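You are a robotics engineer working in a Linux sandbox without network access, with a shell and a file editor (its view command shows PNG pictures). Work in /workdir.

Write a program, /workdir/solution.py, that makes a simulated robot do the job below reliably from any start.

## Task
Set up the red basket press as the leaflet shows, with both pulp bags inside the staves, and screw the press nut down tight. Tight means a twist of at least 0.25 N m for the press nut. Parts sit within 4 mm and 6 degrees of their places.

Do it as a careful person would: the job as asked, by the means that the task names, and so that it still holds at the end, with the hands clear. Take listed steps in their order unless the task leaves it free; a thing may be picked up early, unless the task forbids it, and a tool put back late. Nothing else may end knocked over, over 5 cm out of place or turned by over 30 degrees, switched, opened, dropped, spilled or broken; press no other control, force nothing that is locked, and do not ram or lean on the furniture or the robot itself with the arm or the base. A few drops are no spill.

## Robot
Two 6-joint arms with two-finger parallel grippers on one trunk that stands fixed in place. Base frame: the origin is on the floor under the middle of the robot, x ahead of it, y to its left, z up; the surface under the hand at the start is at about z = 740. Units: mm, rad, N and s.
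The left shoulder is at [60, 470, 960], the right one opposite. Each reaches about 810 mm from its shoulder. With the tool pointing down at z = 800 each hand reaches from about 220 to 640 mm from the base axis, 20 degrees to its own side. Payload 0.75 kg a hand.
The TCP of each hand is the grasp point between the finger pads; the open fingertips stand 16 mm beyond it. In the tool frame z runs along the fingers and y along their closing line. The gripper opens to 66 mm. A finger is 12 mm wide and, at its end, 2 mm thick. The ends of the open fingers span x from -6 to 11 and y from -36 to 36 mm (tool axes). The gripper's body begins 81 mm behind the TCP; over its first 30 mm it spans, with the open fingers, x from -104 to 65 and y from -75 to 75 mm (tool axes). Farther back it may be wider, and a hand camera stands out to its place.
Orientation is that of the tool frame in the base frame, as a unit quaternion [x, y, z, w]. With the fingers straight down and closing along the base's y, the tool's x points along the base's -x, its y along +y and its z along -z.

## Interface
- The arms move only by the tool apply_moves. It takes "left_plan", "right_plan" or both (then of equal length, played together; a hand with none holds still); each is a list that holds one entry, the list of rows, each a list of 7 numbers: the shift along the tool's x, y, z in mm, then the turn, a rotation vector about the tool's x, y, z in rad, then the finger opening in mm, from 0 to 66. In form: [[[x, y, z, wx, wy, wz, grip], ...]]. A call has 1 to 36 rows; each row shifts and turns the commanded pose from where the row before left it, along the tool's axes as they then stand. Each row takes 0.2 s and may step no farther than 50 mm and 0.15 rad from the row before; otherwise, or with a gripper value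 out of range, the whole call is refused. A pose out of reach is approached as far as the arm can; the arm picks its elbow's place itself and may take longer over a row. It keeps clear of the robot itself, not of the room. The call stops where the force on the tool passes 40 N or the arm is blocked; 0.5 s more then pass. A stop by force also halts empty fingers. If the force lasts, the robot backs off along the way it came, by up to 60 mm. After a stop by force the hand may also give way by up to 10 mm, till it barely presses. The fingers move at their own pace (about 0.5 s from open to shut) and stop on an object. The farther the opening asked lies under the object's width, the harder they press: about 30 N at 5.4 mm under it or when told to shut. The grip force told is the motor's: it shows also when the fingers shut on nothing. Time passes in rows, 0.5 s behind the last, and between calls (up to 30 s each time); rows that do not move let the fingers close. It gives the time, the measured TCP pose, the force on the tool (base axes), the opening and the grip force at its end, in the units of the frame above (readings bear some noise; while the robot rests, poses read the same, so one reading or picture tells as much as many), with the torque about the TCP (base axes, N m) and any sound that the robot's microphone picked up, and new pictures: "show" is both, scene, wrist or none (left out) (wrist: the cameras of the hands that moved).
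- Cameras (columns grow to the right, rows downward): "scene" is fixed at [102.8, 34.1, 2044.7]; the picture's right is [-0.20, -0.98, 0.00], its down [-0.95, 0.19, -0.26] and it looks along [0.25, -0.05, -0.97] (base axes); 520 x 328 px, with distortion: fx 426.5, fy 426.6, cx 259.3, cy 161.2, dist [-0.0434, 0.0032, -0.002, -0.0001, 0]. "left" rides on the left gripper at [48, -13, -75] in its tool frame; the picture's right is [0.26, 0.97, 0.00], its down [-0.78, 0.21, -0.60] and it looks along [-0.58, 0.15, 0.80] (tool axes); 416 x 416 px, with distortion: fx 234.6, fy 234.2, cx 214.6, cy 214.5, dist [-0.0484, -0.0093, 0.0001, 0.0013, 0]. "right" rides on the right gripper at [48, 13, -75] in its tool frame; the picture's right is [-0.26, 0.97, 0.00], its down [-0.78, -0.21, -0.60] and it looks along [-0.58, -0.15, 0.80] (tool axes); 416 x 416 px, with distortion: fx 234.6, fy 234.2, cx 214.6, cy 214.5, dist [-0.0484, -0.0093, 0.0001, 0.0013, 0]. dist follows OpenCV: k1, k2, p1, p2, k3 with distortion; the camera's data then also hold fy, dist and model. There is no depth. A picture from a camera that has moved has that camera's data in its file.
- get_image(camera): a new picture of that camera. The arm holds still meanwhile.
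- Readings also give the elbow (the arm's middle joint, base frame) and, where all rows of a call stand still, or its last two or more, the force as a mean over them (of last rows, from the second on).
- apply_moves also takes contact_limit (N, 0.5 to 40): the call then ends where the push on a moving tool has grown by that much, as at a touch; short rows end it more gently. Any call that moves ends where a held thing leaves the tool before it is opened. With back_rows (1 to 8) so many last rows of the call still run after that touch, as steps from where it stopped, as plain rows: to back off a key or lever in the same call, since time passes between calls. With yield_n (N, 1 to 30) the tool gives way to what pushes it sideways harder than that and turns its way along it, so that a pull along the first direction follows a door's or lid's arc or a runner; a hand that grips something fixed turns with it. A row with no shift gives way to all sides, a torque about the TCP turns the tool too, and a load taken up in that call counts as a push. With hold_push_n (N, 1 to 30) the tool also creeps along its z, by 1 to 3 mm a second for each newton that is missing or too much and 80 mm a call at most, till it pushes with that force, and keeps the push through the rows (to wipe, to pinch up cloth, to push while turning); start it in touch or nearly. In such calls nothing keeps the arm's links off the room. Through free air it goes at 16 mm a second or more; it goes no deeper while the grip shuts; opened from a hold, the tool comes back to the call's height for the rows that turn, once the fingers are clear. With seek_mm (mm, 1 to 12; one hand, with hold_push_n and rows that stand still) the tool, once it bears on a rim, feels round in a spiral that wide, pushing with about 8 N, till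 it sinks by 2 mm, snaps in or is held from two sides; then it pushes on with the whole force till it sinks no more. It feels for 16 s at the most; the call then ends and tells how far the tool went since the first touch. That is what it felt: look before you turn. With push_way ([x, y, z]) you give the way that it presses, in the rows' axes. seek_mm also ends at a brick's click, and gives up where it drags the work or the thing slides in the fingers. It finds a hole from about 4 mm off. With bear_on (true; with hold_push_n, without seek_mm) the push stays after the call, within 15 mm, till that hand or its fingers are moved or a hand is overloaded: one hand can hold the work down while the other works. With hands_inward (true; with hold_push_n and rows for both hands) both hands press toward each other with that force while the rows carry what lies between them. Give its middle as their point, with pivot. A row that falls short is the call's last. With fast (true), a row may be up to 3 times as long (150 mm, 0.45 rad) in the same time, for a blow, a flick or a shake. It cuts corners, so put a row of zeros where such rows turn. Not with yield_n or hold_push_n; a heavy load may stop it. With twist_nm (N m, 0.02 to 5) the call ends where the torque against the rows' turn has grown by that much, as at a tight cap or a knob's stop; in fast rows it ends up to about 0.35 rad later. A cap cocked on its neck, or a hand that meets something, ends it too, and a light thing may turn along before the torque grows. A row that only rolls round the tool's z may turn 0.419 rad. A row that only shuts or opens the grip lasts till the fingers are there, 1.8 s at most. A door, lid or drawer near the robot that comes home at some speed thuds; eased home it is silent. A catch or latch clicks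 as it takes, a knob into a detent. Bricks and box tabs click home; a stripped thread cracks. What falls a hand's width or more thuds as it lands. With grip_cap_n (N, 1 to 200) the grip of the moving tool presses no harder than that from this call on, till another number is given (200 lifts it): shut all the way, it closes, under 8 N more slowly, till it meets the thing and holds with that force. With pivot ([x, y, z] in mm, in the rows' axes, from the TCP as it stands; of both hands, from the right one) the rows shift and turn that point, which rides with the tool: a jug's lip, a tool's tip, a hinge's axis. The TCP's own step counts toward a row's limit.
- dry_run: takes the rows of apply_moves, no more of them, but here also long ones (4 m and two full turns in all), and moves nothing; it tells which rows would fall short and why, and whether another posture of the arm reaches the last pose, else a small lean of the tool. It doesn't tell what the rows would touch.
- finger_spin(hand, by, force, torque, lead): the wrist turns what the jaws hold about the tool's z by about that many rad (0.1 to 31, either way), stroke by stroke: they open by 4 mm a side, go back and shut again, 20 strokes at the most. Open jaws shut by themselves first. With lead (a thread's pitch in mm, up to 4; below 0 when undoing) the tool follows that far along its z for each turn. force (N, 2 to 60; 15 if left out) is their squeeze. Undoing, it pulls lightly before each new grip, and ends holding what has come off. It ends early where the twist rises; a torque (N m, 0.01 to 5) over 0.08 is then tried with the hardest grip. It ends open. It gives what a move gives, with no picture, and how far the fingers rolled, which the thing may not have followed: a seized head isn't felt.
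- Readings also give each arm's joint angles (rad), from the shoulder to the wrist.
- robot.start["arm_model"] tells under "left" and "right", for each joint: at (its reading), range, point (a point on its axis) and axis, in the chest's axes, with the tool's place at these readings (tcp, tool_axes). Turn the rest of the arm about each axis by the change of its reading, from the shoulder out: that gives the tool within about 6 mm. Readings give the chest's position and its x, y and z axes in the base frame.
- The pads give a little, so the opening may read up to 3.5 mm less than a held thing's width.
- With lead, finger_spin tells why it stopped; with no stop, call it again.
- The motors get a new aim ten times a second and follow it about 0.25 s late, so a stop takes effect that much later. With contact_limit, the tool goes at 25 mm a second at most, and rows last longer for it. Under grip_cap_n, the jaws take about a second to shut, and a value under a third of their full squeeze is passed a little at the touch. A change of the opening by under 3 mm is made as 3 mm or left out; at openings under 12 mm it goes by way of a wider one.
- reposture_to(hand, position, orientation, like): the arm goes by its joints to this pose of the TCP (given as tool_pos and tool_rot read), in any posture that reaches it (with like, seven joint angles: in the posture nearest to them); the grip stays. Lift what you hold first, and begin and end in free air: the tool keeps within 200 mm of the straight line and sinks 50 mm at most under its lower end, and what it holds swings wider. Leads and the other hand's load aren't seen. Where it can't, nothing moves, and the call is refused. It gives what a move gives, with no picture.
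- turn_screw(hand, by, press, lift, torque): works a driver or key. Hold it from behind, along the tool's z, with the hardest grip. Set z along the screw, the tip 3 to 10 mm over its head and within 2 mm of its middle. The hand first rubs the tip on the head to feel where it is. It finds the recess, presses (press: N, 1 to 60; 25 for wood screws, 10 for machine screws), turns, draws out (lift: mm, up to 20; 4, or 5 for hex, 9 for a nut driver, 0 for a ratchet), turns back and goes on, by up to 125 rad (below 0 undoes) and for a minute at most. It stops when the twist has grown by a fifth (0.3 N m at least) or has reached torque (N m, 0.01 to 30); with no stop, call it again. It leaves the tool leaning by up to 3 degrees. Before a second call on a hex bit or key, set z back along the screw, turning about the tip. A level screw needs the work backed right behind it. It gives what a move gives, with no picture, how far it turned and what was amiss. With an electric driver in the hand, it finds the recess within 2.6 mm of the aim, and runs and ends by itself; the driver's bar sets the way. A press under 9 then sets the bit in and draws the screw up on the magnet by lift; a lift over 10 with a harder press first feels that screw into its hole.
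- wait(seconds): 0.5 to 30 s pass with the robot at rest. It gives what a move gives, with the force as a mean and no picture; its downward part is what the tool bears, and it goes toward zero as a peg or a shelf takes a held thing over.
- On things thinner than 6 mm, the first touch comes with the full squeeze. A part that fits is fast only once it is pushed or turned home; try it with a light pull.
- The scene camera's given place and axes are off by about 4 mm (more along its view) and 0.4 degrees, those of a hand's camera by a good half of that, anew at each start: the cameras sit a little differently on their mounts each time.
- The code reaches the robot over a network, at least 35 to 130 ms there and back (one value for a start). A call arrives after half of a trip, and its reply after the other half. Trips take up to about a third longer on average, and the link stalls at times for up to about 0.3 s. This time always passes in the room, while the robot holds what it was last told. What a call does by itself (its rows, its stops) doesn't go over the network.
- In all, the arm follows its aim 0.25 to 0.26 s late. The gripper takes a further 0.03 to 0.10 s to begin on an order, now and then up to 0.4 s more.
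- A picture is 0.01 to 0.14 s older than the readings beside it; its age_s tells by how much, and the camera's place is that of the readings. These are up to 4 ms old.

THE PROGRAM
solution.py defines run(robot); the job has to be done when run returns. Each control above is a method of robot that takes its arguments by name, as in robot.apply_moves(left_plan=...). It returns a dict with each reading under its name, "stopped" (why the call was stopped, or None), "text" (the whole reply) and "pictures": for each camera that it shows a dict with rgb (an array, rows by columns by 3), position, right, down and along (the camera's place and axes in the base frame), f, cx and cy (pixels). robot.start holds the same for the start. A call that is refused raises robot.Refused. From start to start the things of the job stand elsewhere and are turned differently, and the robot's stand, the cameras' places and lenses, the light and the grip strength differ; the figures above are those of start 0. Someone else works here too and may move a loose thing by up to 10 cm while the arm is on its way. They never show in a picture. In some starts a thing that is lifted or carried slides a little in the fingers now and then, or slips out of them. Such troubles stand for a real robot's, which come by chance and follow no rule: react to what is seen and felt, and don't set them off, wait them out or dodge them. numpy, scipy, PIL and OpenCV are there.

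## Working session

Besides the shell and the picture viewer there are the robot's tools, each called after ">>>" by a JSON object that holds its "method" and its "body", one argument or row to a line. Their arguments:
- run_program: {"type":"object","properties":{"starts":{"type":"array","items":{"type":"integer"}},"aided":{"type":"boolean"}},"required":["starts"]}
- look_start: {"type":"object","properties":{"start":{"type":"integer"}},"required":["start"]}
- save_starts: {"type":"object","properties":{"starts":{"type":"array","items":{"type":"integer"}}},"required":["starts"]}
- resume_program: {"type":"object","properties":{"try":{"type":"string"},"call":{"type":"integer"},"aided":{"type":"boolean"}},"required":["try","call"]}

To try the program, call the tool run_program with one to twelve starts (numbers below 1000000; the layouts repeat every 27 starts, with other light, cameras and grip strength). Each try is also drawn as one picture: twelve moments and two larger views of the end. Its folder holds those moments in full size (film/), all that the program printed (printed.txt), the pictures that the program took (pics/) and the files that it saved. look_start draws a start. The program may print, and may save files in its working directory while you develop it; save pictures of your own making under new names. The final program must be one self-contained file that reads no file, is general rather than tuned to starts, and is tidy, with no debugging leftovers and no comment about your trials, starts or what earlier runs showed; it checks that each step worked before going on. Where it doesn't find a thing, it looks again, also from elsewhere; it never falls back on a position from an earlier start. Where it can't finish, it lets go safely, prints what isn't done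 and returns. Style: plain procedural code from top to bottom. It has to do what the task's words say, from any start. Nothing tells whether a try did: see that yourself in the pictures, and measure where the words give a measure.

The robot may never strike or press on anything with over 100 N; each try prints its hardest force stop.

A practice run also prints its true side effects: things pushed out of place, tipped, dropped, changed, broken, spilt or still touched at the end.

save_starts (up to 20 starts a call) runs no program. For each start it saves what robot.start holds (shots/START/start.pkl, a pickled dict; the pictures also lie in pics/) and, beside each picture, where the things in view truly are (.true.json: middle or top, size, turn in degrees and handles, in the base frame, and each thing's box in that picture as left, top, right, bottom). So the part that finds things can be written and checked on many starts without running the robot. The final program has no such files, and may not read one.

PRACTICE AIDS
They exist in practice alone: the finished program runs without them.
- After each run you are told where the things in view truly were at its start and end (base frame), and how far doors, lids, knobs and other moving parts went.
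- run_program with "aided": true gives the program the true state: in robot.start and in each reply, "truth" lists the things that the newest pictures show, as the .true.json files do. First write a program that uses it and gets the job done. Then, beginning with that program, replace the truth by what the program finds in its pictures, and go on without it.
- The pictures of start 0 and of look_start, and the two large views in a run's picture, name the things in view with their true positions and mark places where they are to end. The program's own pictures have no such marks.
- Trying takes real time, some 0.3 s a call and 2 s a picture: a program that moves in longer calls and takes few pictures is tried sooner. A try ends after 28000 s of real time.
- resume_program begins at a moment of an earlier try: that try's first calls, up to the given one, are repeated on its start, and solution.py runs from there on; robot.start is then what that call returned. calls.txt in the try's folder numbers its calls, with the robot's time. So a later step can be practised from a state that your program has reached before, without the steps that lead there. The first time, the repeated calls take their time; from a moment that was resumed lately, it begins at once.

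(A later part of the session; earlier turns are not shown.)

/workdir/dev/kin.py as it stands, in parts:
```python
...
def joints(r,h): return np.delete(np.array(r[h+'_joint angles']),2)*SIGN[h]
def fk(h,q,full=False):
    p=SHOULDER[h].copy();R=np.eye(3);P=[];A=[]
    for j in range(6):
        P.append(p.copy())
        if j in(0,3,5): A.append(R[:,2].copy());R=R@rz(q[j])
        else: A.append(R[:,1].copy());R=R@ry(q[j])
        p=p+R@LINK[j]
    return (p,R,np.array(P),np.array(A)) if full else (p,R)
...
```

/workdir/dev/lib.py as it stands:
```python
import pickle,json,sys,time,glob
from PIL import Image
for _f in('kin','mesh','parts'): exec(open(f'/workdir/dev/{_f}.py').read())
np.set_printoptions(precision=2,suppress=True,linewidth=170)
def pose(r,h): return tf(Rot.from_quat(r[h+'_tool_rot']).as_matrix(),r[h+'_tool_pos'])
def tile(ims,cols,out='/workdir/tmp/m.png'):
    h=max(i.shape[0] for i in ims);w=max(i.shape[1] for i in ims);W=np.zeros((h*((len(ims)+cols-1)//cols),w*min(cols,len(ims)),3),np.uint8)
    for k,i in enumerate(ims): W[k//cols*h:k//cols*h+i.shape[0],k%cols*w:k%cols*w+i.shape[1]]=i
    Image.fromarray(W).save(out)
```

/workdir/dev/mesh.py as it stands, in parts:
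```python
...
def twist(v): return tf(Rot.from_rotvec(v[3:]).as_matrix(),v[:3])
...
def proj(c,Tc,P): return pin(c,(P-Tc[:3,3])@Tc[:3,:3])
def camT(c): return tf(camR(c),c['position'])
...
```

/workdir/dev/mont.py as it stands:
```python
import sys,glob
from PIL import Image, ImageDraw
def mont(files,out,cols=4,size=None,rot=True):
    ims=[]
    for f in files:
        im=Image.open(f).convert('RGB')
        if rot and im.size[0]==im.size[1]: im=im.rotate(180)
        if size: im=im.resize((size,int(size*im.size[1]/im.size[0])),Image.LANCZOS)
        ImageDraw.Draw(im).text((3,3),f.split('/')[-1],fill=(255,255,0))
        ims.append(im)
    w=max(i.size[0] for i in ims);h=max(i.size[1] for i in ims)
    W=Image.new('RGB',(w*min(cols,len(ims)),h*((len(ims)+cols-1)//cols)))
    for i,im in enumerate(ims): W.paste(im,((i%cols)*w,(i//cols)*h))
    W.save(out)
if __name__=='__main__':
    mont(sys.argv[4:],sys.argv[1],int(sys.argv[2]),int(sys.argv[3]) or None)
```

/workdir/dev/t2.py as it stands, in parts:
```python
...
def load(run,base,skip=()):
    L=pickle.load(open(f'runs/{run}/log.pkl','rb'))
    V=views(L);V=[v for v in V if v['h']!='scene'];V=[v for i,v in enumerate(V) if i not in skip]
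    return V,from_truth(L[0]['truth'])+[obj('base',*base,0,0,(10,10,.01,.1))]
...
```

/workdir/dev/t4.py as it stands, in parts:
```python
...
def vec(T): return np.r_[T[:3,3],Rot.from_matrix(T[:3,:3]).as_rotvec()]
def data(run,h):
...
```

```bash
cd /workdir; export OMP_NUM_THREADS=1 OPENBLAS_NUM_THREADS=1; cat > tmp/a.py <<'E'
exec(open('/workdir/dev/ba.py').read())
L=pickle.load(open('runs/007_start3/log.pkl','rb'))
G={}
for r in L:
    for h,c in r.get('pictures',{}).items():
        if h!='scene': G.setdefault((h,round(r[h+'_finger_gap']/5)*5),[]).append((c['rgb'],r[h+'_finger_gap']))
ims=[]
for k in sorted(G):
    print(k,len(G[k]),np.array([g for _,g in G[k]]))
    if k[0]=='right' and len(G[k])>3:
        A=np.array([a for a,_ in G[k]]).astype(float)
        ims.append(cv2.resize((255*(np.median(A,0)/255)**.6).astype(np.uint8)[::-1,::-1],None,fx=1.5,fy=1.5,interpolation=cv2.INTER_CUBIC))
tile(ims,3)
E
python tmp/a.py
```

```text
('left', 0) 11 [0. 0. 0. 0. 0. 0. 0. 0. 0. 0. 0.]
('left', 10) 7 [9.9 9.  9.3 9.6 9.3 9.3 9.9]
('left', 20) 15 [20.1 19.5 19.5 19.5 19.5 19.5 19.5 19.8 19.5 19.5 20.1 20.1 20.1 20.1 20.1]
('left', 40) 7 [39.9 39.6 39.6 39.6 39.6 39.6 39.9]
('left', 65) 26 [66.  66.  66.  66.  65.4 65.4 65.4 65.4 65.4 65.4 65.7 65.7 65.7 65.7 65.7 65.7 65.7 65.7 65.7 65.7 65.7 65.7 66.  66.  65.7 65.7]
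('right', 0) 11 [0. 0. 0. 0. 0. 0. 0. 0. 0. 0. 0.]
('right', 10) 7 [9.9 9.  9.3 9.3 9.6 9.3 9.9]
('right', 20) 15 [20.1 19.5 19.8 19.8 19.8 19.8 19.8 19.8 19.8 19.5 19.8 19.8 19.8 19.8 19.8]
('right', 40) 7 [39.9 39.6 39.6 39.6 39.6 39.6 39.9]
('right', 65) 26 [66.  66.  66.  66.  65.4 65.4 65.4 65.4 65.4 65.4 65.7 65.7 65.7 65.7 65.7 65.7 65.7 65.7 65.7 65.7 65.7 65.7 66.  66.  66.  66. ]
```

View /workdir/tmp/m.png

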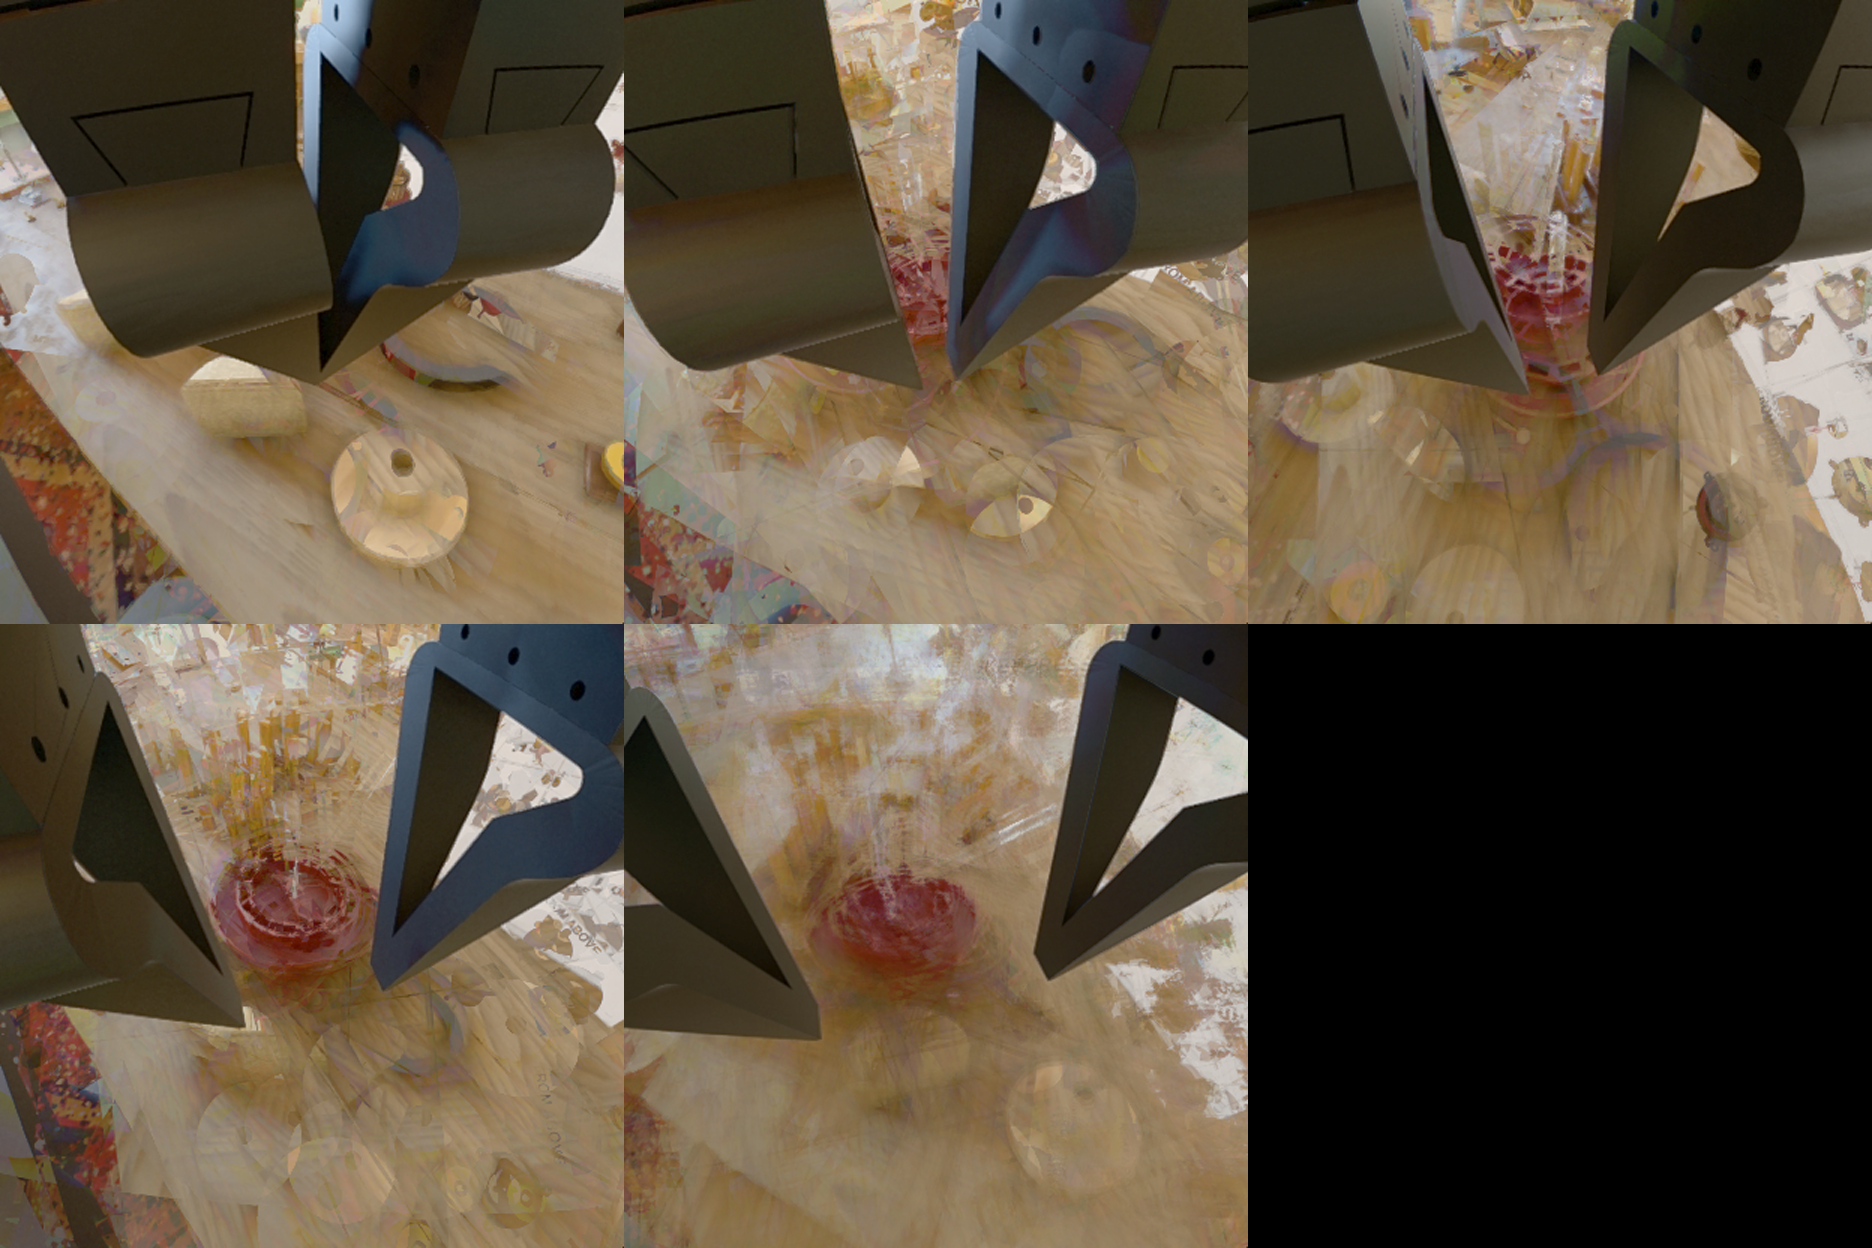

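```bash
cd /workdir; export OMP_NUM_THREADS=1 OPENBLAS_NUM_THREADS=1; cat > tmp/a.py <<'E'
exec(open('/workdir/dev/ba.py').read())
L=pickle.load(open('runs/007_start3/log.pkl','rb'))
r=L[0];c=r['pictures']['right'];C=inv(pose(r,'right'))@camT(c);print(C)
from scipy.optimize import least_squares
def tri(name,obs):
    def f(p): return np.concatenate([proj(c,C,np.array([p[0],s*(p[1]+g/2),p[2]]))-(415-(np.array(u)+.5)/1.5+.5) for s,g,u in obs])
    o=least_squares(f,[0,0,-20]);print(name,o.x,np.abs(o.fun).max())
B,A=-1,1
tri('tip+',[(B,9.4,(333,381)),(B,19.8,(348,376)),(B,39.6,(384,367)),(B,65.7,(425,357)),(A,9.4,(297,388)),(A,19.8,(279,394)),(A,39.6,(244,404)),(A,65.7,(197,415))])
tri('tip-',[(B,19.8,(340,352)),(B,39.6,(370,339)),(B,65.7,(410,325)),(A,65.7,(196,384))])
tri('top-',[(B,9.4,(343,27)),(B,19.8,(370,24)),(B,39.6,(420,20)),(B,65.7,(488,19)),(A,39.6,(100,49)),(A,65.7,(14,64))])
tri('hole top',[(B,0,(321,52)),(B,9.4,(354,51)),(B,19.8,(382,48)),(B,39.6,(435,44)),(B,65.7,(497,39)),(A,39.6,(107,78)),(A,65.7,(21,92))])
tri('hole tip',[(B,9.4,(336,322)),(B,19.8,(356,318)),(B,39.6,(395,310)),(B,65.7,(439,300)),(A,39.6,(220,352)),(A,65.7,(168,366))])
tri('knee',[(B,9.4,(404,277)),(B,19.8,(452,269)),(B,39.6,(527,256)),(B,65.7,(586,241)),(A,19.8,(233,321)),(A,39.6,(148,341)),(A,65.7,(42,361))])
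tri('holeknee',[(B,0,(367,215)),(B,9.4,(405,209)),(B,19.8,(432,205)),(B,39.6,(490,194)),(B,65.7,(556,183)),(A,19.8,(218,243)),(A,39.6,(135,259))])
tri('bulge top in',[(B,0,(440,136)),(B,9.4,(495,133)),(B,19.8,(537,128)),(A,0,(297,160)),(A,9.4,(240,175))])
tri('bulge top out',[(B,0,(596,118)),(A,0,(68,196))])
tri('bulge low out',[(B,0,(562,253)),(A,0,(142,357)),(A,9.4,(66,368))])
E
python tmp/a.py
```

```text
[[ -0.26  -0.78  -0.58  46.74]
 [  0.97  -0.21  -0.15  10.52]
 [ -0.    -0.59   0.8  -75.19]
 [  0.     0.     0.     1.  ]]
tip+ [14.64 -2.06  4.99] 11.075404947284369
tip- [ 8.07 -3.59  1.77] 9.858347499085028
top- [-12.41   4.13 -59.11] 12.748024866189382
hole top [ -9.94   5.25 -56.39] 18.94175749459879
hole tip [  9.07  -0.54 -11.42] 13.369059601742151
knee [ 24.72   2.02 -43.83] 19.267486501377675
holeknee [ 16.36   3.54 -47.2 ] 12.85116018113078
bulge top in [ 25.93   4.98 -62.02] 5.564467855159904
bulge top out [ 26.27  19.64 -62.5 ] 1.6776339549762724
bulge low out [ 31.52  19.4  -51.76] 4.260031800565173
```

```bash
cd /workdir; export OMP_NUM_THREADS=1 OPENBLAS_NUM_THREADS=1; cat > tmp/a.py <<'E'
exec(open('/workdir/dev/ba.py').read())
ims=[]
for s in range(8):
    r=pickle.load(open(f'shots/{s}/start.pkl','rb'))
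    for h in('left','right'):
        c=r['pictures'][h];C=inv(pose(r,h))@camT(c);print(s,h,C[:3,3],C[:3,2],np.degrees(Rot.from_matrix(C[:3,:3]).as_euler('ZYZ')),c['f'],c['cx'],c['cy'])
    ims.append(c['rgb'][::-1,::-1])
tile(ims,4)
E
python tmp/a.py; cat dev/t5.py | head -40
```

```text
0 left [ 47.6  -12.72 -74.71] [-0.58  0.15  0.8 ] [165.22  36.61 -89.98] 234.6 214.6 214.5
0 right [ 46.18  11.68 -74.79] [-0.58 -0.15  0.8 ] [-165.13   36.56  -89.97] 234.6 214.6 214.5
1 left [ 47.6  -12.5  -74.52] [-0.58  0.15  0.8 ] [165.1   36.55 -89.99] 234.6 214.6 214.5
1 right [ 49.3   13.14 -75.26] [-0.58 -0.15  0.8 ] [-165.11   36.53  -90.  ] 234.6 214.6 214.5
2 left [ 47.77 -12.7  -74.64] [-0.58  0.15  0.8 ] [165.1   36.56 -89.96] 234.6 214.6 214.5
2 right [ 46.7   13.88 -75.43] [-0.58 -0.15  0.8 ] [-165.27   36.57  -89.93] 234.6 214.6 214.5
3 left [ 48.   -12.41 -74.61] [-0.58  0.15  0.8 ] [165.2   36.57 -89.93] 234.6 214.6 214.5
3 right [ 46.74  10.52 -75.19] [-0.58 -0.15  0.8 ] [-165.32   36.49  -89.75] 234.6 214.6 214.5
4 left [ 47.67 -12.79 -74.76] [-0.58  0.15  0.8 ] [165.26  36.7  -90.06] 234.6 214.6 214.5
4 right [ 46.44  13.56 -75.26] [-0.58 -0.15  0.8 ] [-165.03   36.69  -90.03] 234.6 214.6 214.5
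5 left [ 47.3  -12.73 -75.07] [-0.58  0.15  0.8 ] [164.99  36.69 -89.87] 234.6 214.6 214.5
5 right [ 49.15  11.94 -75.14] [-0.58 -0.15  0.8 ] [-165.21   36.69  -90.  ] 234.6 214.6 214.5
6 left [ 47.65 -12.49 -74.64] [-0.58  0.15  0.8 ] [165.27  36.56 -90.03] 234.6 214.6 214.5
6 right [ 49.77  12.45 -74.94] [-0.58 -0.15  0.8 ] [-165.11   36.56  -89.96] 234.6 214.6 214.5
7 left [ 47.92 -12.8  -74.21] [-0.58  0.15  0.8 ] [165.19  36.63 -90.03] 234.6 214.6 214.5
7 right [ 45.88  11.97 -75.2 ] [-0.58 -0.15  0.8 ] [-165.18   36.51  -90.03] 234.6 214.6 214.5
exec(open('/workdir/dev/t4.py').read().split("if __name__")[0])
L=pickle.load(open(f'runs/007_start4/log.pkl','rb'));h='right';pq=None
print(L[0]['right_tool_pos'],L[0]['right_tool_rot'])
for r in L[1:46]:
    if r['cmd'][0]!=h: continue
    T=pose(r,h);q=ik(h,T[:3,3],T[:3,:3],joints(r,h));qc=r['cmd'][3]
    if pq is not None:
        s=np.sign(qc-pq)*(np.abs(qc-pq)>.03);Tl=tf(*fk(h,q+s*np.array([3,10.5,8,2.6,2,5.5])/1000)[::-1]);Tc=tf(r['cmd'][2],r['cmd'][1])
        print(s.astype(int),Tl[:3,3]-Tc[:3,3],(Rot.from_matrix(Tl[:3,:3]@Tc[:3,:3].T).as_rotvec()*1000).round(),(qc).round(1),'pic' if r['pictures'] else '')
    pq=qc
```

View /workdir/tmp/m.png

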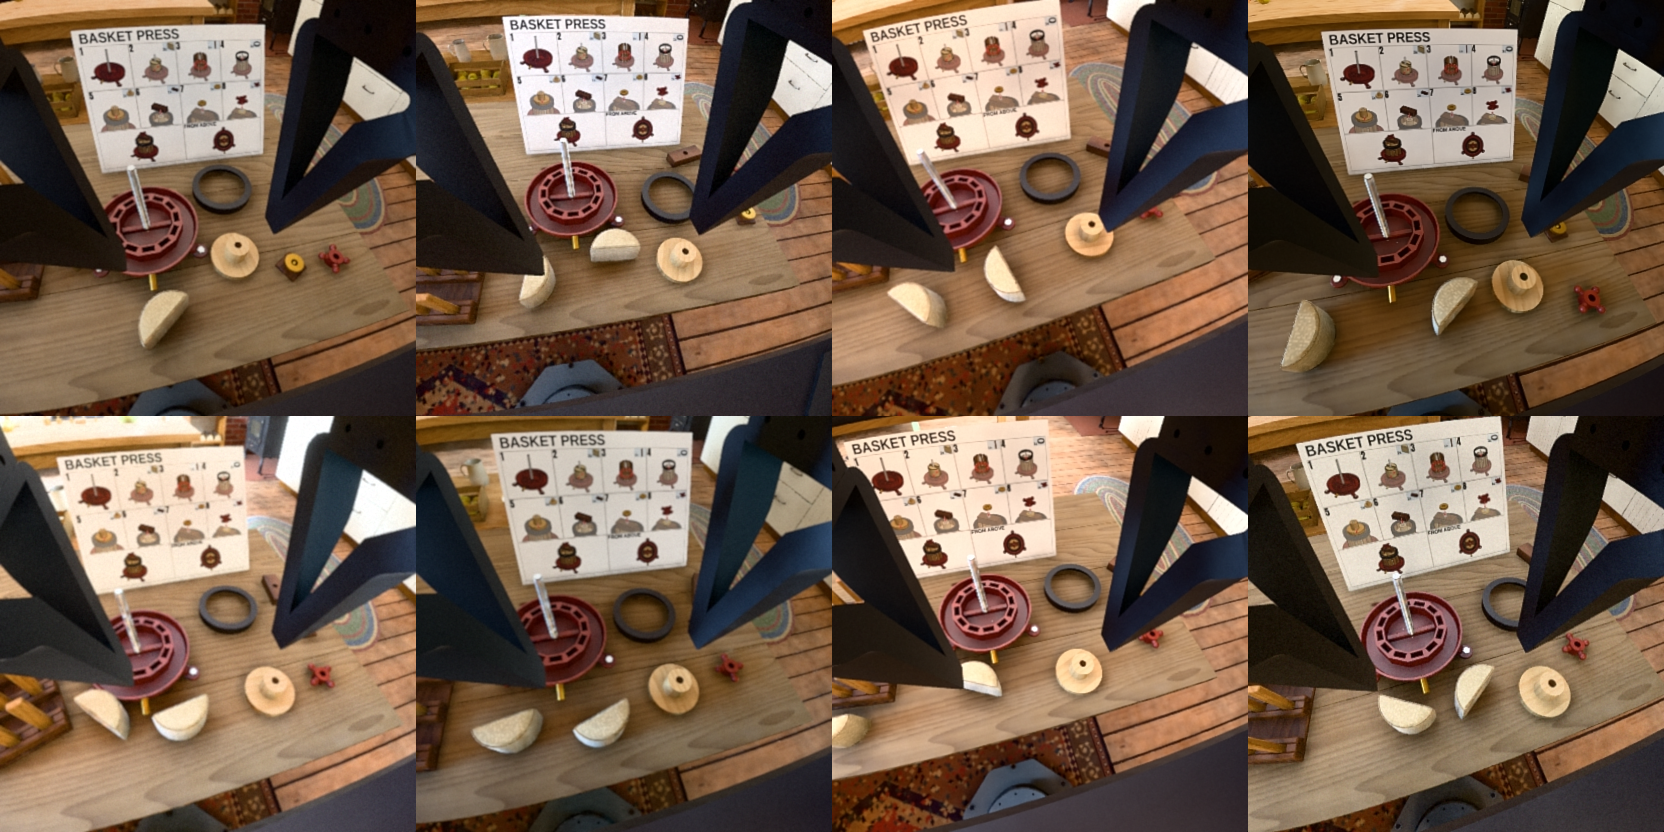

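```bash
cd /workdir; export OMP_NUM_THREADS=1 OPENBLAS_NUM_THREADS=1; cat dev/t4.py; cat > tmp/a.py <<'E'
exec(open('/workdir/dev/ba.py').read())
L=pickle.load(open('runs/007_start3/log.pkl','rb'))
for r in L[1:30:6]:
  for h,c in r['pictures'].items():
    if h!='scene': C=inv(pose(r,h))@camT(c);print(h,C[:3,3],C[:3,:3].round(4).tolist())
from scipy.optimize import least_squares
B,A=-1,1
P={'tip+':[(B,9.4,(333,381)),(B,19.8,(348,376)),(B,39.6,(384,367)),(B,65.7,(425,357)),(A,9.4,(297,388)),(A,19.8,(279,394)),(A,39.6,(244,404)),(A,65.7,(197,415))],
'tip-':[(B,19.8,(340,352)),(B,39.6,(370,339)),(B,65.7,(410,325)),(A,65.7,(196,384))],
'top-':[(B,9.4,(343,27)),(B,19.8,(370,24)),(B,39.6,(420,20)),(B,65.7,(488,19)),(A,39.6,(100,49)),(A,65.7,(14,64))],
'hole top':[(B,0,(321,52)),(B,9.4,(354,51)),(B,19.8,(382,48)),(B,39.6,(435,44)),(B,65.7,(497,39)),(A,39.6,(107,78)),(A,65.7,(21,92))],
'hole tip':[(B,9.4,(336,322)),(B,19.8,(356,318)),(B,39.6,(395,310)),(B,65.7,(439,300)),(A,39.6,(220,352)),(A,65.7,(168,366))],
'knee':[(B,9.4,(404,277)),(B,19.8,(452,269)),(B,39.6,(527,256)),(B,65.7,(586,241)),(A,19.8,(233,321)),(A,39.6,(148,341)),(A,65.7,(42,361))],
'holeknee':[(B,0,(367,215)),(B,9.4,(405,209)),(B,19.8,(432,205)),(B,39.6,(490,194)),(B,65.7,(556,183)),(A,19.8,(218,243)),(A,39.6,(135,259))],
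'bulge top in':[(B,0,(440,136)),(B,9.4,(495,133)),(B,19.8,(537,128)),(A,0,(297,160)),(A,9.4,(240,175))],
'bulge top out':[(B,0,(596,118)),(A,0,(68,196))],
'bulge low out':[(B,0,(562,253)),(A,0,(142,357)),(A,9.4,(66,368))]}
def f(x):
    T=tf(Rot.from_rotvec(x[3:6]).as_matrix(),[0,0,0])@C;T[:3,3]=C[:3,3]+x[:3]
    return np.concatenate([proj(c,T,np.array([p[0],s*(p[1]+g/2*x[6]),p[2]]))-(415-(np.array(u)+.5)/1.5+.5) for p,obs in zip(x[7:].reshape(-1,3),P.values()) for s,g,u in obs]+[x[:6]/[2,2,2,.005,.005,.005],[(x[6]-1)*1000]])
o=least_squares(f,np.r_[np.zeros(6),1,np.tile([0,0,-20],len(P))],loss='soft_l1');print(o.x[:3],np.degrees(o.x[3:6]),o.x[6],o.fun.round(1))
for k,p in zip(P,o.x[7:].reshape(-1,3)): print(k,p)
E
python tmp/a.py
```

```text
exec(open('/workdir/dev/lib.py').read())
from scipy.optimize import least_squares
MASS=[(1,[20,0,200],.79),(2,[0,0,105],.32),(3,[0,0,50],.41),(4,[0,0,45],.11),(5,[-10,0,100],.6)]
def grav(h,q):
    p=SHOULDER[h].copy();R=np.eye(3);P=[];A=[];tau=np.zeros(6)
    for j in range(6):
        P.append(p.copy());A.append(R[:,2 if j in(0,3,5) else 1].copy());R=R@(rz if j in(0,3,5) else ry)(q[j])
        for k,c,m in MASS:
            if k==j:
                cm=p+R@(np.array(c)-([0,0,104.75-20] if j==5 else 0)+(0 if j!=5 else np.array([0,0,0])))
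                for i in range(j+1): tau[i]+=A[i]@np.cross(cm-P[i],[0,0,-9.81*m])/1000
        p=p+R@LINK[j]
    return tau
def vec(T): return np.r_[T[:3,3],Rot.from_matrix(T[:3,:3]).as_rotvec()]
def data(run,h):
    D,O,V,S=pickle.load(open(f'tmp/ba{run}.pkl','rb'));out=[]
    L=pickle.load(open(f'runs/{run}/log.pkl','rb'));prev={L[i]['t']:L[i-1] for i in range(1,len(L))}
    for v in V:
        if v['h']!=h: continue
        b=[a for a in v['q'] if a[0]=='base']
        if not b or b[0][1]<250 or b[0][2]<.6: continue
        q=ik(h,pose(v['r'],h)[:3,3],pose(v['r'],h)[:3,:3],joints(v['r'],h))
        out.append(dict(q=q,T=v['T'],T0=v['T0'],M=inv(v['tool']),g=grav(h,q),d=q-joints(prev[v['r']['t']],h),C=np.linalg.inv(v['H']),tool=pose(v['r'],h),qc=v['r']['cmd'][3]))
    return out
if __name__=='__main__':
  for run in('007_start3','007_start4','007_start22'):
    for h in('right','left'):
        X=data(run,h);print(run,h,len(X),'raw rms',np.sqrt(np.mean([vec(inv(x['T0'])@x['T'])**2 for x in X],0))*[1,1,1,57.3,57.3,57.3])
        for name,feat in(('off',lambda x:[np.ones(6)]),('off+g',lambda x:[np.ones(6),x['g']]),('off+g+sg',lambda x:[np.ones(6),x['g'],np.tanh(x['g']/.03)]),('off+g+dir',lambda x:[np.ones(6),x['g'],np.tanh(x['d']/.02)]),('off+g+q',lambda x:[np.ones(6),x['g'],x['q']]),('off+g+sincos',lambda x:[np.ones(6),x['g'],np.sin(x['q']),np.cos(x['q'])])):
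            F=[np.array(feat(x)) for x in X];k=len(F[0])
            def res(p):
                return np.array([vec(inv(tf(*fk(h,x['q']+(f*p[6:].reshape(k,6)).sum(0)/57.3)[::-1])@x['M']@twist(p[:6]*[1,1,1,1/57.3,1/57.3,1/57.3]))@x['T'])*[1,1,1,57.3,57.3,57.3] for x,f in zip(X,F)])
            p=least_squares(lambda p:np.r_[(res(p)/[1,1,1,.2,.2,.2]).ravel(),p/np.r_[3,3,3,.4,.4,.4,np.full(6*k,5)]],np.zeros(6+6*k),loss='soft_l1',f_scale=2,max_nfev=12).x
            print('  ',name,np.median(np.abs(res(p)),0)*1.48,*( [p[:6],*p[6:].reshape(k,6)] if name in('off','off+g+sg') else []))
right [ 48.1   10.66 -74.95] [[-0.2584, -0.7761, -0.5753], [0.966, -0.2082, -0.153], [-0.0011, -0.5953, 0.8035]]
right [ 48.75  11.04 -75.6 ] [[-0.2578, -0.7755, -0.5763], [0.9662, -0.2079, -0.1523], [-0.0017, -0.5961, 0.8029]]
right [ 49.2   11.12 -75.63] [[-0.2567, -0.7753, -0.577], [0.9665, -0.2074, -0.1513], [-0.0023, -0.5965, 0.8026]]
[0.  2.2 0. ] [-0.33 -0.    0.18] 0.9999950724539722 [  0.4   0.3  -1.4   0.1   0.8  -0.2   0.6   0.5  -0.7  -1.   -0.3  -0.1   0.3   0.4   1.4  -0.4   1.7   2.3   0.1  -1.   -0.5  -3.5   1.    0.5   0.1   1.6  -1.    0.9
  -2.1   0.2   1.9   0.8  -0.5  -1.8  -0.7  -2.   -0.9  -0.1   2.5   1.    1.3   0.6   0.9   0.5  -0.6  -0.7  -0.3  -0.5   2.8  -1.8  -0.3  -1.3  -0.2  -0.9   1.2  -0.4
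  -0.2   0.3  -0.3   0.6   2.7   1.2 -12.1  -0.3  -2.6  -0.6   7.5  -0.4   0.5   0.    0.1   1.   -2.4   2.4   0.8  -0.6  -1.1  -0.2   3.9  -0.5   0.2   0.8   0.3   0.2
  -1.2   0.6   1.6  -0.7  -2.5   0.   -4.7  -1.9   2.2   0.   -0.1   0.3   0.   -0.4  -0.1   3.6  -0.   -0.4   0.1   0.3  -0.6  -2.6   9.7   0.3  -9.4   0.6   0.    1.1
   0.   -1.2  -0.    0.6  -0. ]
tip+ [12.34  0.27 16.16]
tip- [ 4.6 -1.1 13.2]
top- [-18.04   7.32 -57.48]
hole top [-11.79   6.5  -55.58]
hole tip [ 6.12  2.   -2.91]
knee [ 23.67   5.59 -39.33]
holeknee [ 13.9    5.79 -43.16]
bulge top in [ 23.69   6.92 -59.51]
bulge top out [ 23.21  24.91 -59.54]
bulge low out [ 28.79  26.2  -44.26]
```

```bash
cd /workdir; export OMP_NUM_THREADS=1 OPENBLAS_NUM_THREADS=1; cat > tmp/a.py <<'E'
exec(open('/workdir/dev/t4.py').read().split("if __name__")[0])
for run in('007_start3','007_start4'):
  for h in('right','left'):
    X=data(run,h)
    Ms=np.array([vec(inv(X[0]['M'])@x['M']) for x in X]);print(run,h,'mount spread',Ms.std(0)*[1,1,1,57.3,57.3,57.3])
    Mm=X[0]['M']@twist(Ms.mean(0));print('  mean',Mm[:3,3])
    for name in('cam','tool','fk'):
        def res(p):
            out=[]
            for x in X:
                F=tf(*fk(h,x['q'])[::-1]);Fd=tf(*fk(h,x['q']+p[6:]/57.3)[::-1])
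                B={'cam':x['T0'],'tool':x['tool']@Mm,'fk':F@Mm}[name]
                e=vec(inv(Fd@inv(F)@B@twist(p[:6]*[1,1,1,1/57.3,1/57.3,1/57.3]))@x['T'])
                out.append(np.linalg.solve(np.linalg.cholesky(x['C']+np.diag([.2,.2,.2,5e-4,5e-4,5e-4])**2),e))
            return np.array(out)
        p=least_squares(lambda p:np.r_[res(p).ravel(),p/np.r_[3,3,3,.4,.4,.4,np.full(6,5)]],np.zeros(12),loss='soft_l1',f_scale=2,max_nfev=12).x
        print('  ',name,np.median(np.abs(res(p)),0)*1.48,p[:6],p[6:])
L=pickle.load(open('runs/007_start3/log.pkl','rb'))
for r in L[5:17]:
    if r['pictures']:
        h='right';c=r['pictures'][h];print(np.array(r['right_tool_pos'])-fk(h,joints(r,h))[0],(camT(c)@inv(Mm*0+tf(C[:3,:3] if 0 else np.eye(3))))[:0].size,r['right_tool_rot'],r['right_tool_pos'],c['position'],c.get('age_s'),(inv(pose(r,h))@camT(c))[:3,3])
E
python tmp/a.py
```

```text
007_start3 right mount spread [0.6  0.88 0.45 0.06 0.05 0.04]
  mean [ 49.09  11.6  -75.2 ]
   cam [0.67 1.25 1.81 0.89 0.97 0.68] [ 1.1   1.62 -0.58 -0.18  0.36  0.17] [ 0.83  0.35 -0.32 -2.63  0.78 -1.73]
   tool [1.08 1.73 1.4  1.08 1.11 1.21] [ 1.75  2.16 -0.18 -0.23  0.32  0.18] [ 0.68  0.28 -0.22 -2.6   0.8  -1.92]
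   fk [1.08 1.73 1.4  1.08 1.11 1.21] [ 1.75  2.16 -0.18 -0.23  0.32  0.18] [ 0.68  0.28 -0.22 -2.6   0.8  -1.92]
007_start3 left mount spread [0.21 0.2  0.16 0.07 0.08 0.07]
  mean [ 47.61 -12.67 -74.72]
   cam [2.03 2.66 1.75 1.88 1.2  2.27] [ 0.37 -0.8  -5.68  0.05 -0.11 -0.02] [ 0.18 -0.37  0.1  -1.84 -1.33 -0.73]
   tool [1.77 3.38 1.69 2.59 1.34 2.09] [ 0.45 -0.46 -6.26  0.   -0.1  -0.06] [ 0.16 -0.28  0.09 -1.84 -1.32 -0.71]
   fk [1.77 3.38 1.69 2.59 1.34 2.09] [ 0.45 -0.46 -6.26  0.   -0.1  -0.06] [ 0.16 -0.28  0.09 -1.84 -1.32 -0.71]
007_start4 right mount spread [0.62 0.41 0.27 0.05 0.04 0.05]
  mean [ 46.64  11.95 -74.94]
   cam [2.74 1.64 3.39 3.6  3.63 1.44] [ 0.4  -0.09 -0.42  0.23  0.16  0.43] [ 1.13 -0.9   0.54 -3.4  -0.1   0.59]
   tool [0.84 0.69 1.32 1.21 0.89 1.13] [ 2.12 -1.18 -5.15 -0.05  0.32  0.2 ] [ 1.24  0.06 -0.12 -3.65 -0.15  1.08]
   fk [0.84 0.69 1.32 1.21 0.89 1.13] [ 2.12 -1.18 -5.15 -0.05  0.32  0.2 ] [ 1.24  0.06 -0.12 -3.65 -0.15  1.08]
007_start4 left mount spread [0.17 0.16 0.17 0.05 0.06 0.04]
  mean [ 47.75 -12.61 -74.77]
   cam [2.89 3.54 2.13 3.37 3.7  3.1 ] [ 2.39  0.4  -1.16  0.07  0.54 -0.75] [ 1.3   0.58 -1.3  -2.58  3.02  7.07]
   tool [2.86 3.41 1.5  3.1  4.24 2.85] [ 4.17  0.27 -0.7   0.08 -0.73  0.95] [ 1.32  0.55 -1.34 -2.58  3.03  4.98]
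   fk [2.86 3.41 1.5  3.1  4.24 2.85] [ 4.17  0.27 -0.7   0.08 -0.73  0.95] [ 1.32  0.55 -1.34 -2.58  3.03  4.98]
[ 0.06  0.1  -0.05] 0 [-0.509, 0.859, -0.042, -0.032] [332.0, -128.4, 1008.8] [ 300.  -158.  1087.6] 0.029 [ 48.86  10.8  -74.87]
[0.13 0.22 0.46] 0 [-0.129, 0.978, 0.115, 0.118] [292.7, -46.2, 981.3] [ 230.3  -66.3 1042.2] 0.025 [ 47.25  10.38 -75.27]
[0.15 0.17 0.14] 0 [-0.281, 0.959, -0.013, -0.032] [329.6, -108.2, 1044.5] [ 287.5 -121.9 1122.5] 0.033 [ 48.1   10.66 -74.95]
[-0.48  0.35  0.01] 0 [0.745, -0.637, -0.053, -0.189] [458.9, -311.7, 949.3] [ 444.1 -385.4 1000.8] 0.032 [ 49.34  11.9  -75.67]
[ 0.05  0.48 -0.12] 0 [-0.644, 0.764, 0.021, 0.025] [393.0, -223.9, 1028.5] [ 372.4 -275.3 1100.5] 0.05 [ 49.33  11.6  -75.38]
[-0.    0.46  0.41] 0 [-0.303, 0.944, 0.06, 0.115] [268.2, -148.1, 951.2] [ 209.9 -180.3 1012.2] 0.026 [ 48.56  10.77 -75.38]
[ 0.16  0.06 -0.02] 0 [-0.301, 0.945, 0.061, 0.116] [266.8, -147.3, 950.7] [ 208.8 -179.2 1011.6] 0.034 [ 48.05  10.67 -75.29]
[ 0.14 -0.41 -0.34] 0 [-0.302, 0.943, 0.066, 0.123] [267.3, -147.5, 957.4] [ 208.8 -180.3 1017. ] 0.042 [ 48.01  10.73 -75.04]
[0.11 0.19 0.1 ] 0 [-0.303, 0.943, 0.063, 0.12] [267.4, -148.2, 954.4] [ 209.1 -180.7 1014.5] 0.052 [ 48.09  10.72 -75.09]
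```

```bash
cd /workdir; export OMP_NUM_THREADS=1 OPENBLAS_NUM_THREADS=1; cat > tmp/a.py <<'E'
exec(open('/workdir/dev/ba.py').read())
from scipy.optimize import least_squares
D,O,V=pickle.load(open('tmp/ba006b.pkl','rb'))
ims=[]
for i in (7,0,16,18): 
    im=cv2.resize(V[i]['c']['rgb'][::-1,::-1],None,fx=2,fy=2,interpolation=cv2.INTER_CUBIC);ims.append(im[:520])
tile(ims,2)
E
python tmp/a.py
```

```text
(no output)
```

View /workdir/tmp/m.png

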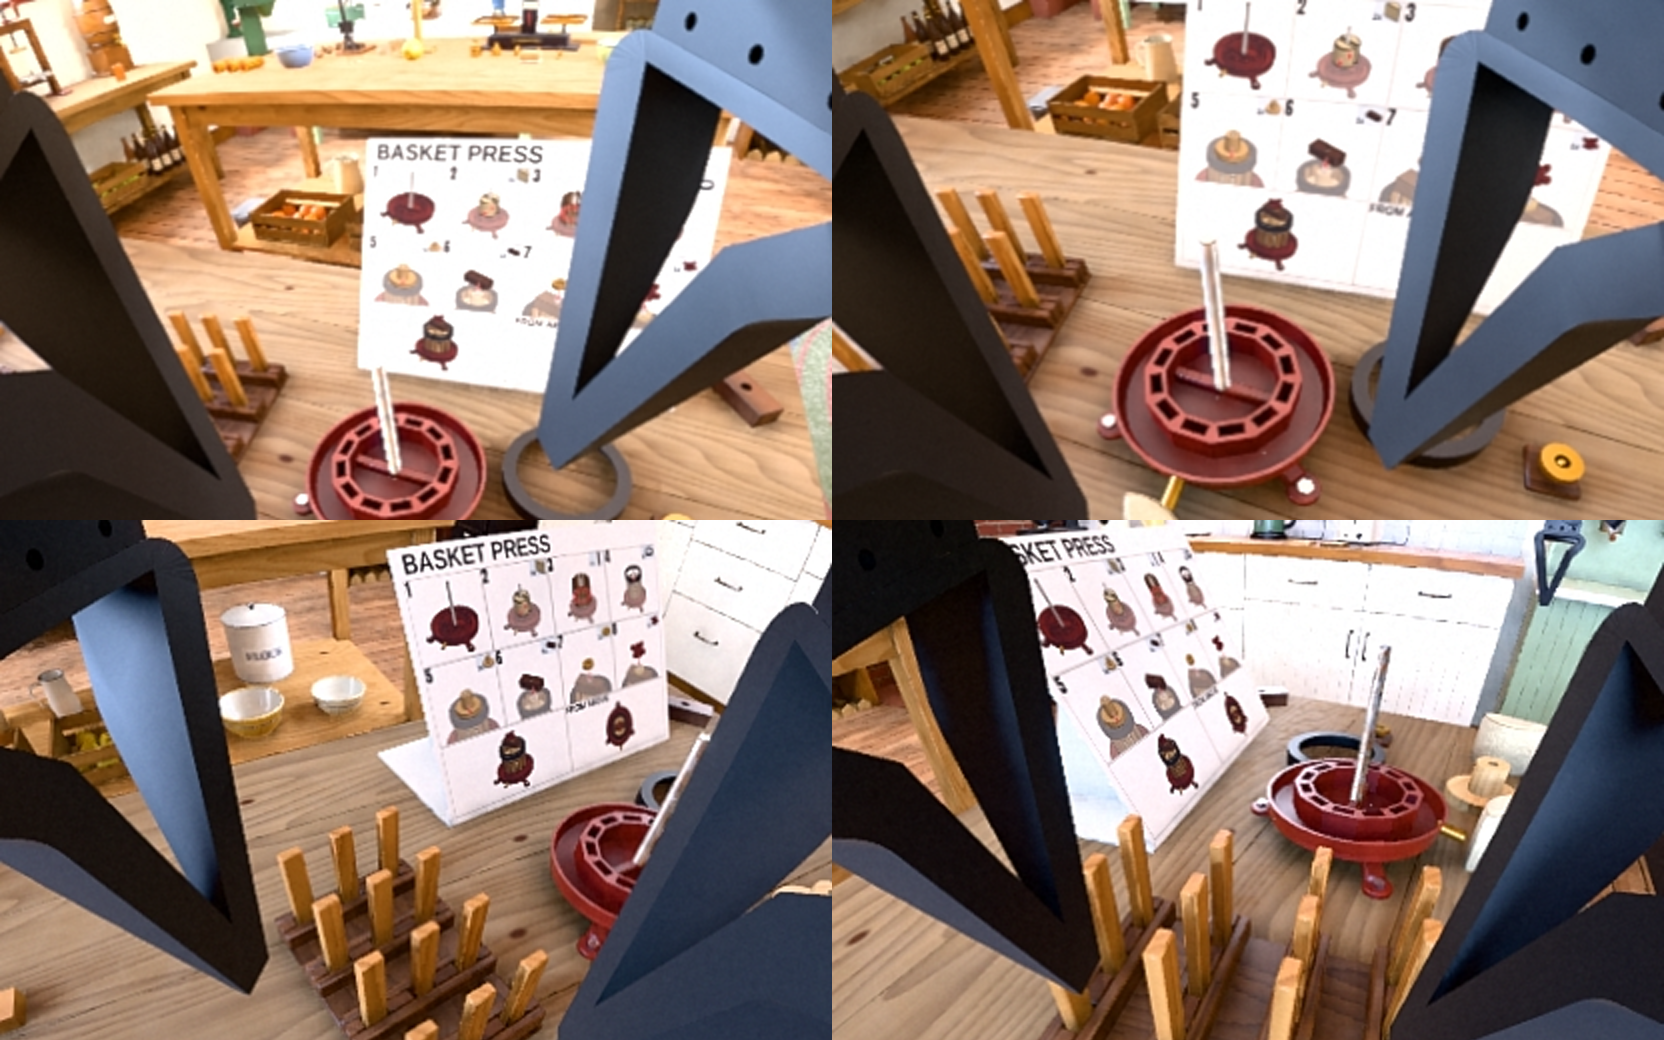

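```bash
cd /workdir; export OMP_NUM_THREADS=1 OPENBLAS_NUM_THREADS=1; cat > tmp/a.py <<'E'
exec(open('/workdir/dev/ba.py').read())
from scipy.optimize import least_squares
D,O,V=pickle.load(open('tmp/ba006b.pkl','rb'))
def tri(n,obs,z=None):
    f=lambda p:np.concatenate([proj(V[i]['c'],V[i]['T'],p)-(415.5-(np.array(u)+.5)/2) for i,u in obs]+([[p[2]-z]] if z else []))
    o=least_squares(f,[700,-100,800]);print(n,o.x,np.abs(o.fun).max())
tri('TL',[(7,(366,138)),(16,(387,30))]);tri('BL',[(7,(358,369)),(0,(344,266)),(16,(449,308)),(18,(319,333))]);tri('TR',[(7,(730,139)),(18,(366,11))]);tri('BR',[(16,(669,218)),(18,(440,192)),(15,(281,262))])
tri('foot',[(16,(378,234))],742)
tri('spindle',[(7,(378,368)),(0,(376,241)),(18,(553,127))])
tri('spout',[(18,(632,313)),(0,(333,505))])
E
python tmp/a.py; python dev/mont.py tmp/m.png 4 480 shots/{1,2,13,14,16,17,19,26,5,6,7,8}/pics/000_scene.png
```

```text
TL [ 792.59   52.72 1006.29] 0.5818838571126435
BL [645.57  37.38 739.62] 0.6879602975686794
TR [ 810.65 -364.1  1011.1 ] 5.550839110549646
BR [ 680.91 -382.14  747.34] 2.7482504209936565
foot [829.76  58.26 742.  ] 5.684341886080802e-14
spindle [ 468.87 -101.77  929.91] 0.9023946046626747
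spout [ 353.15 -100.32  773.49] 0.041529145124286515
```

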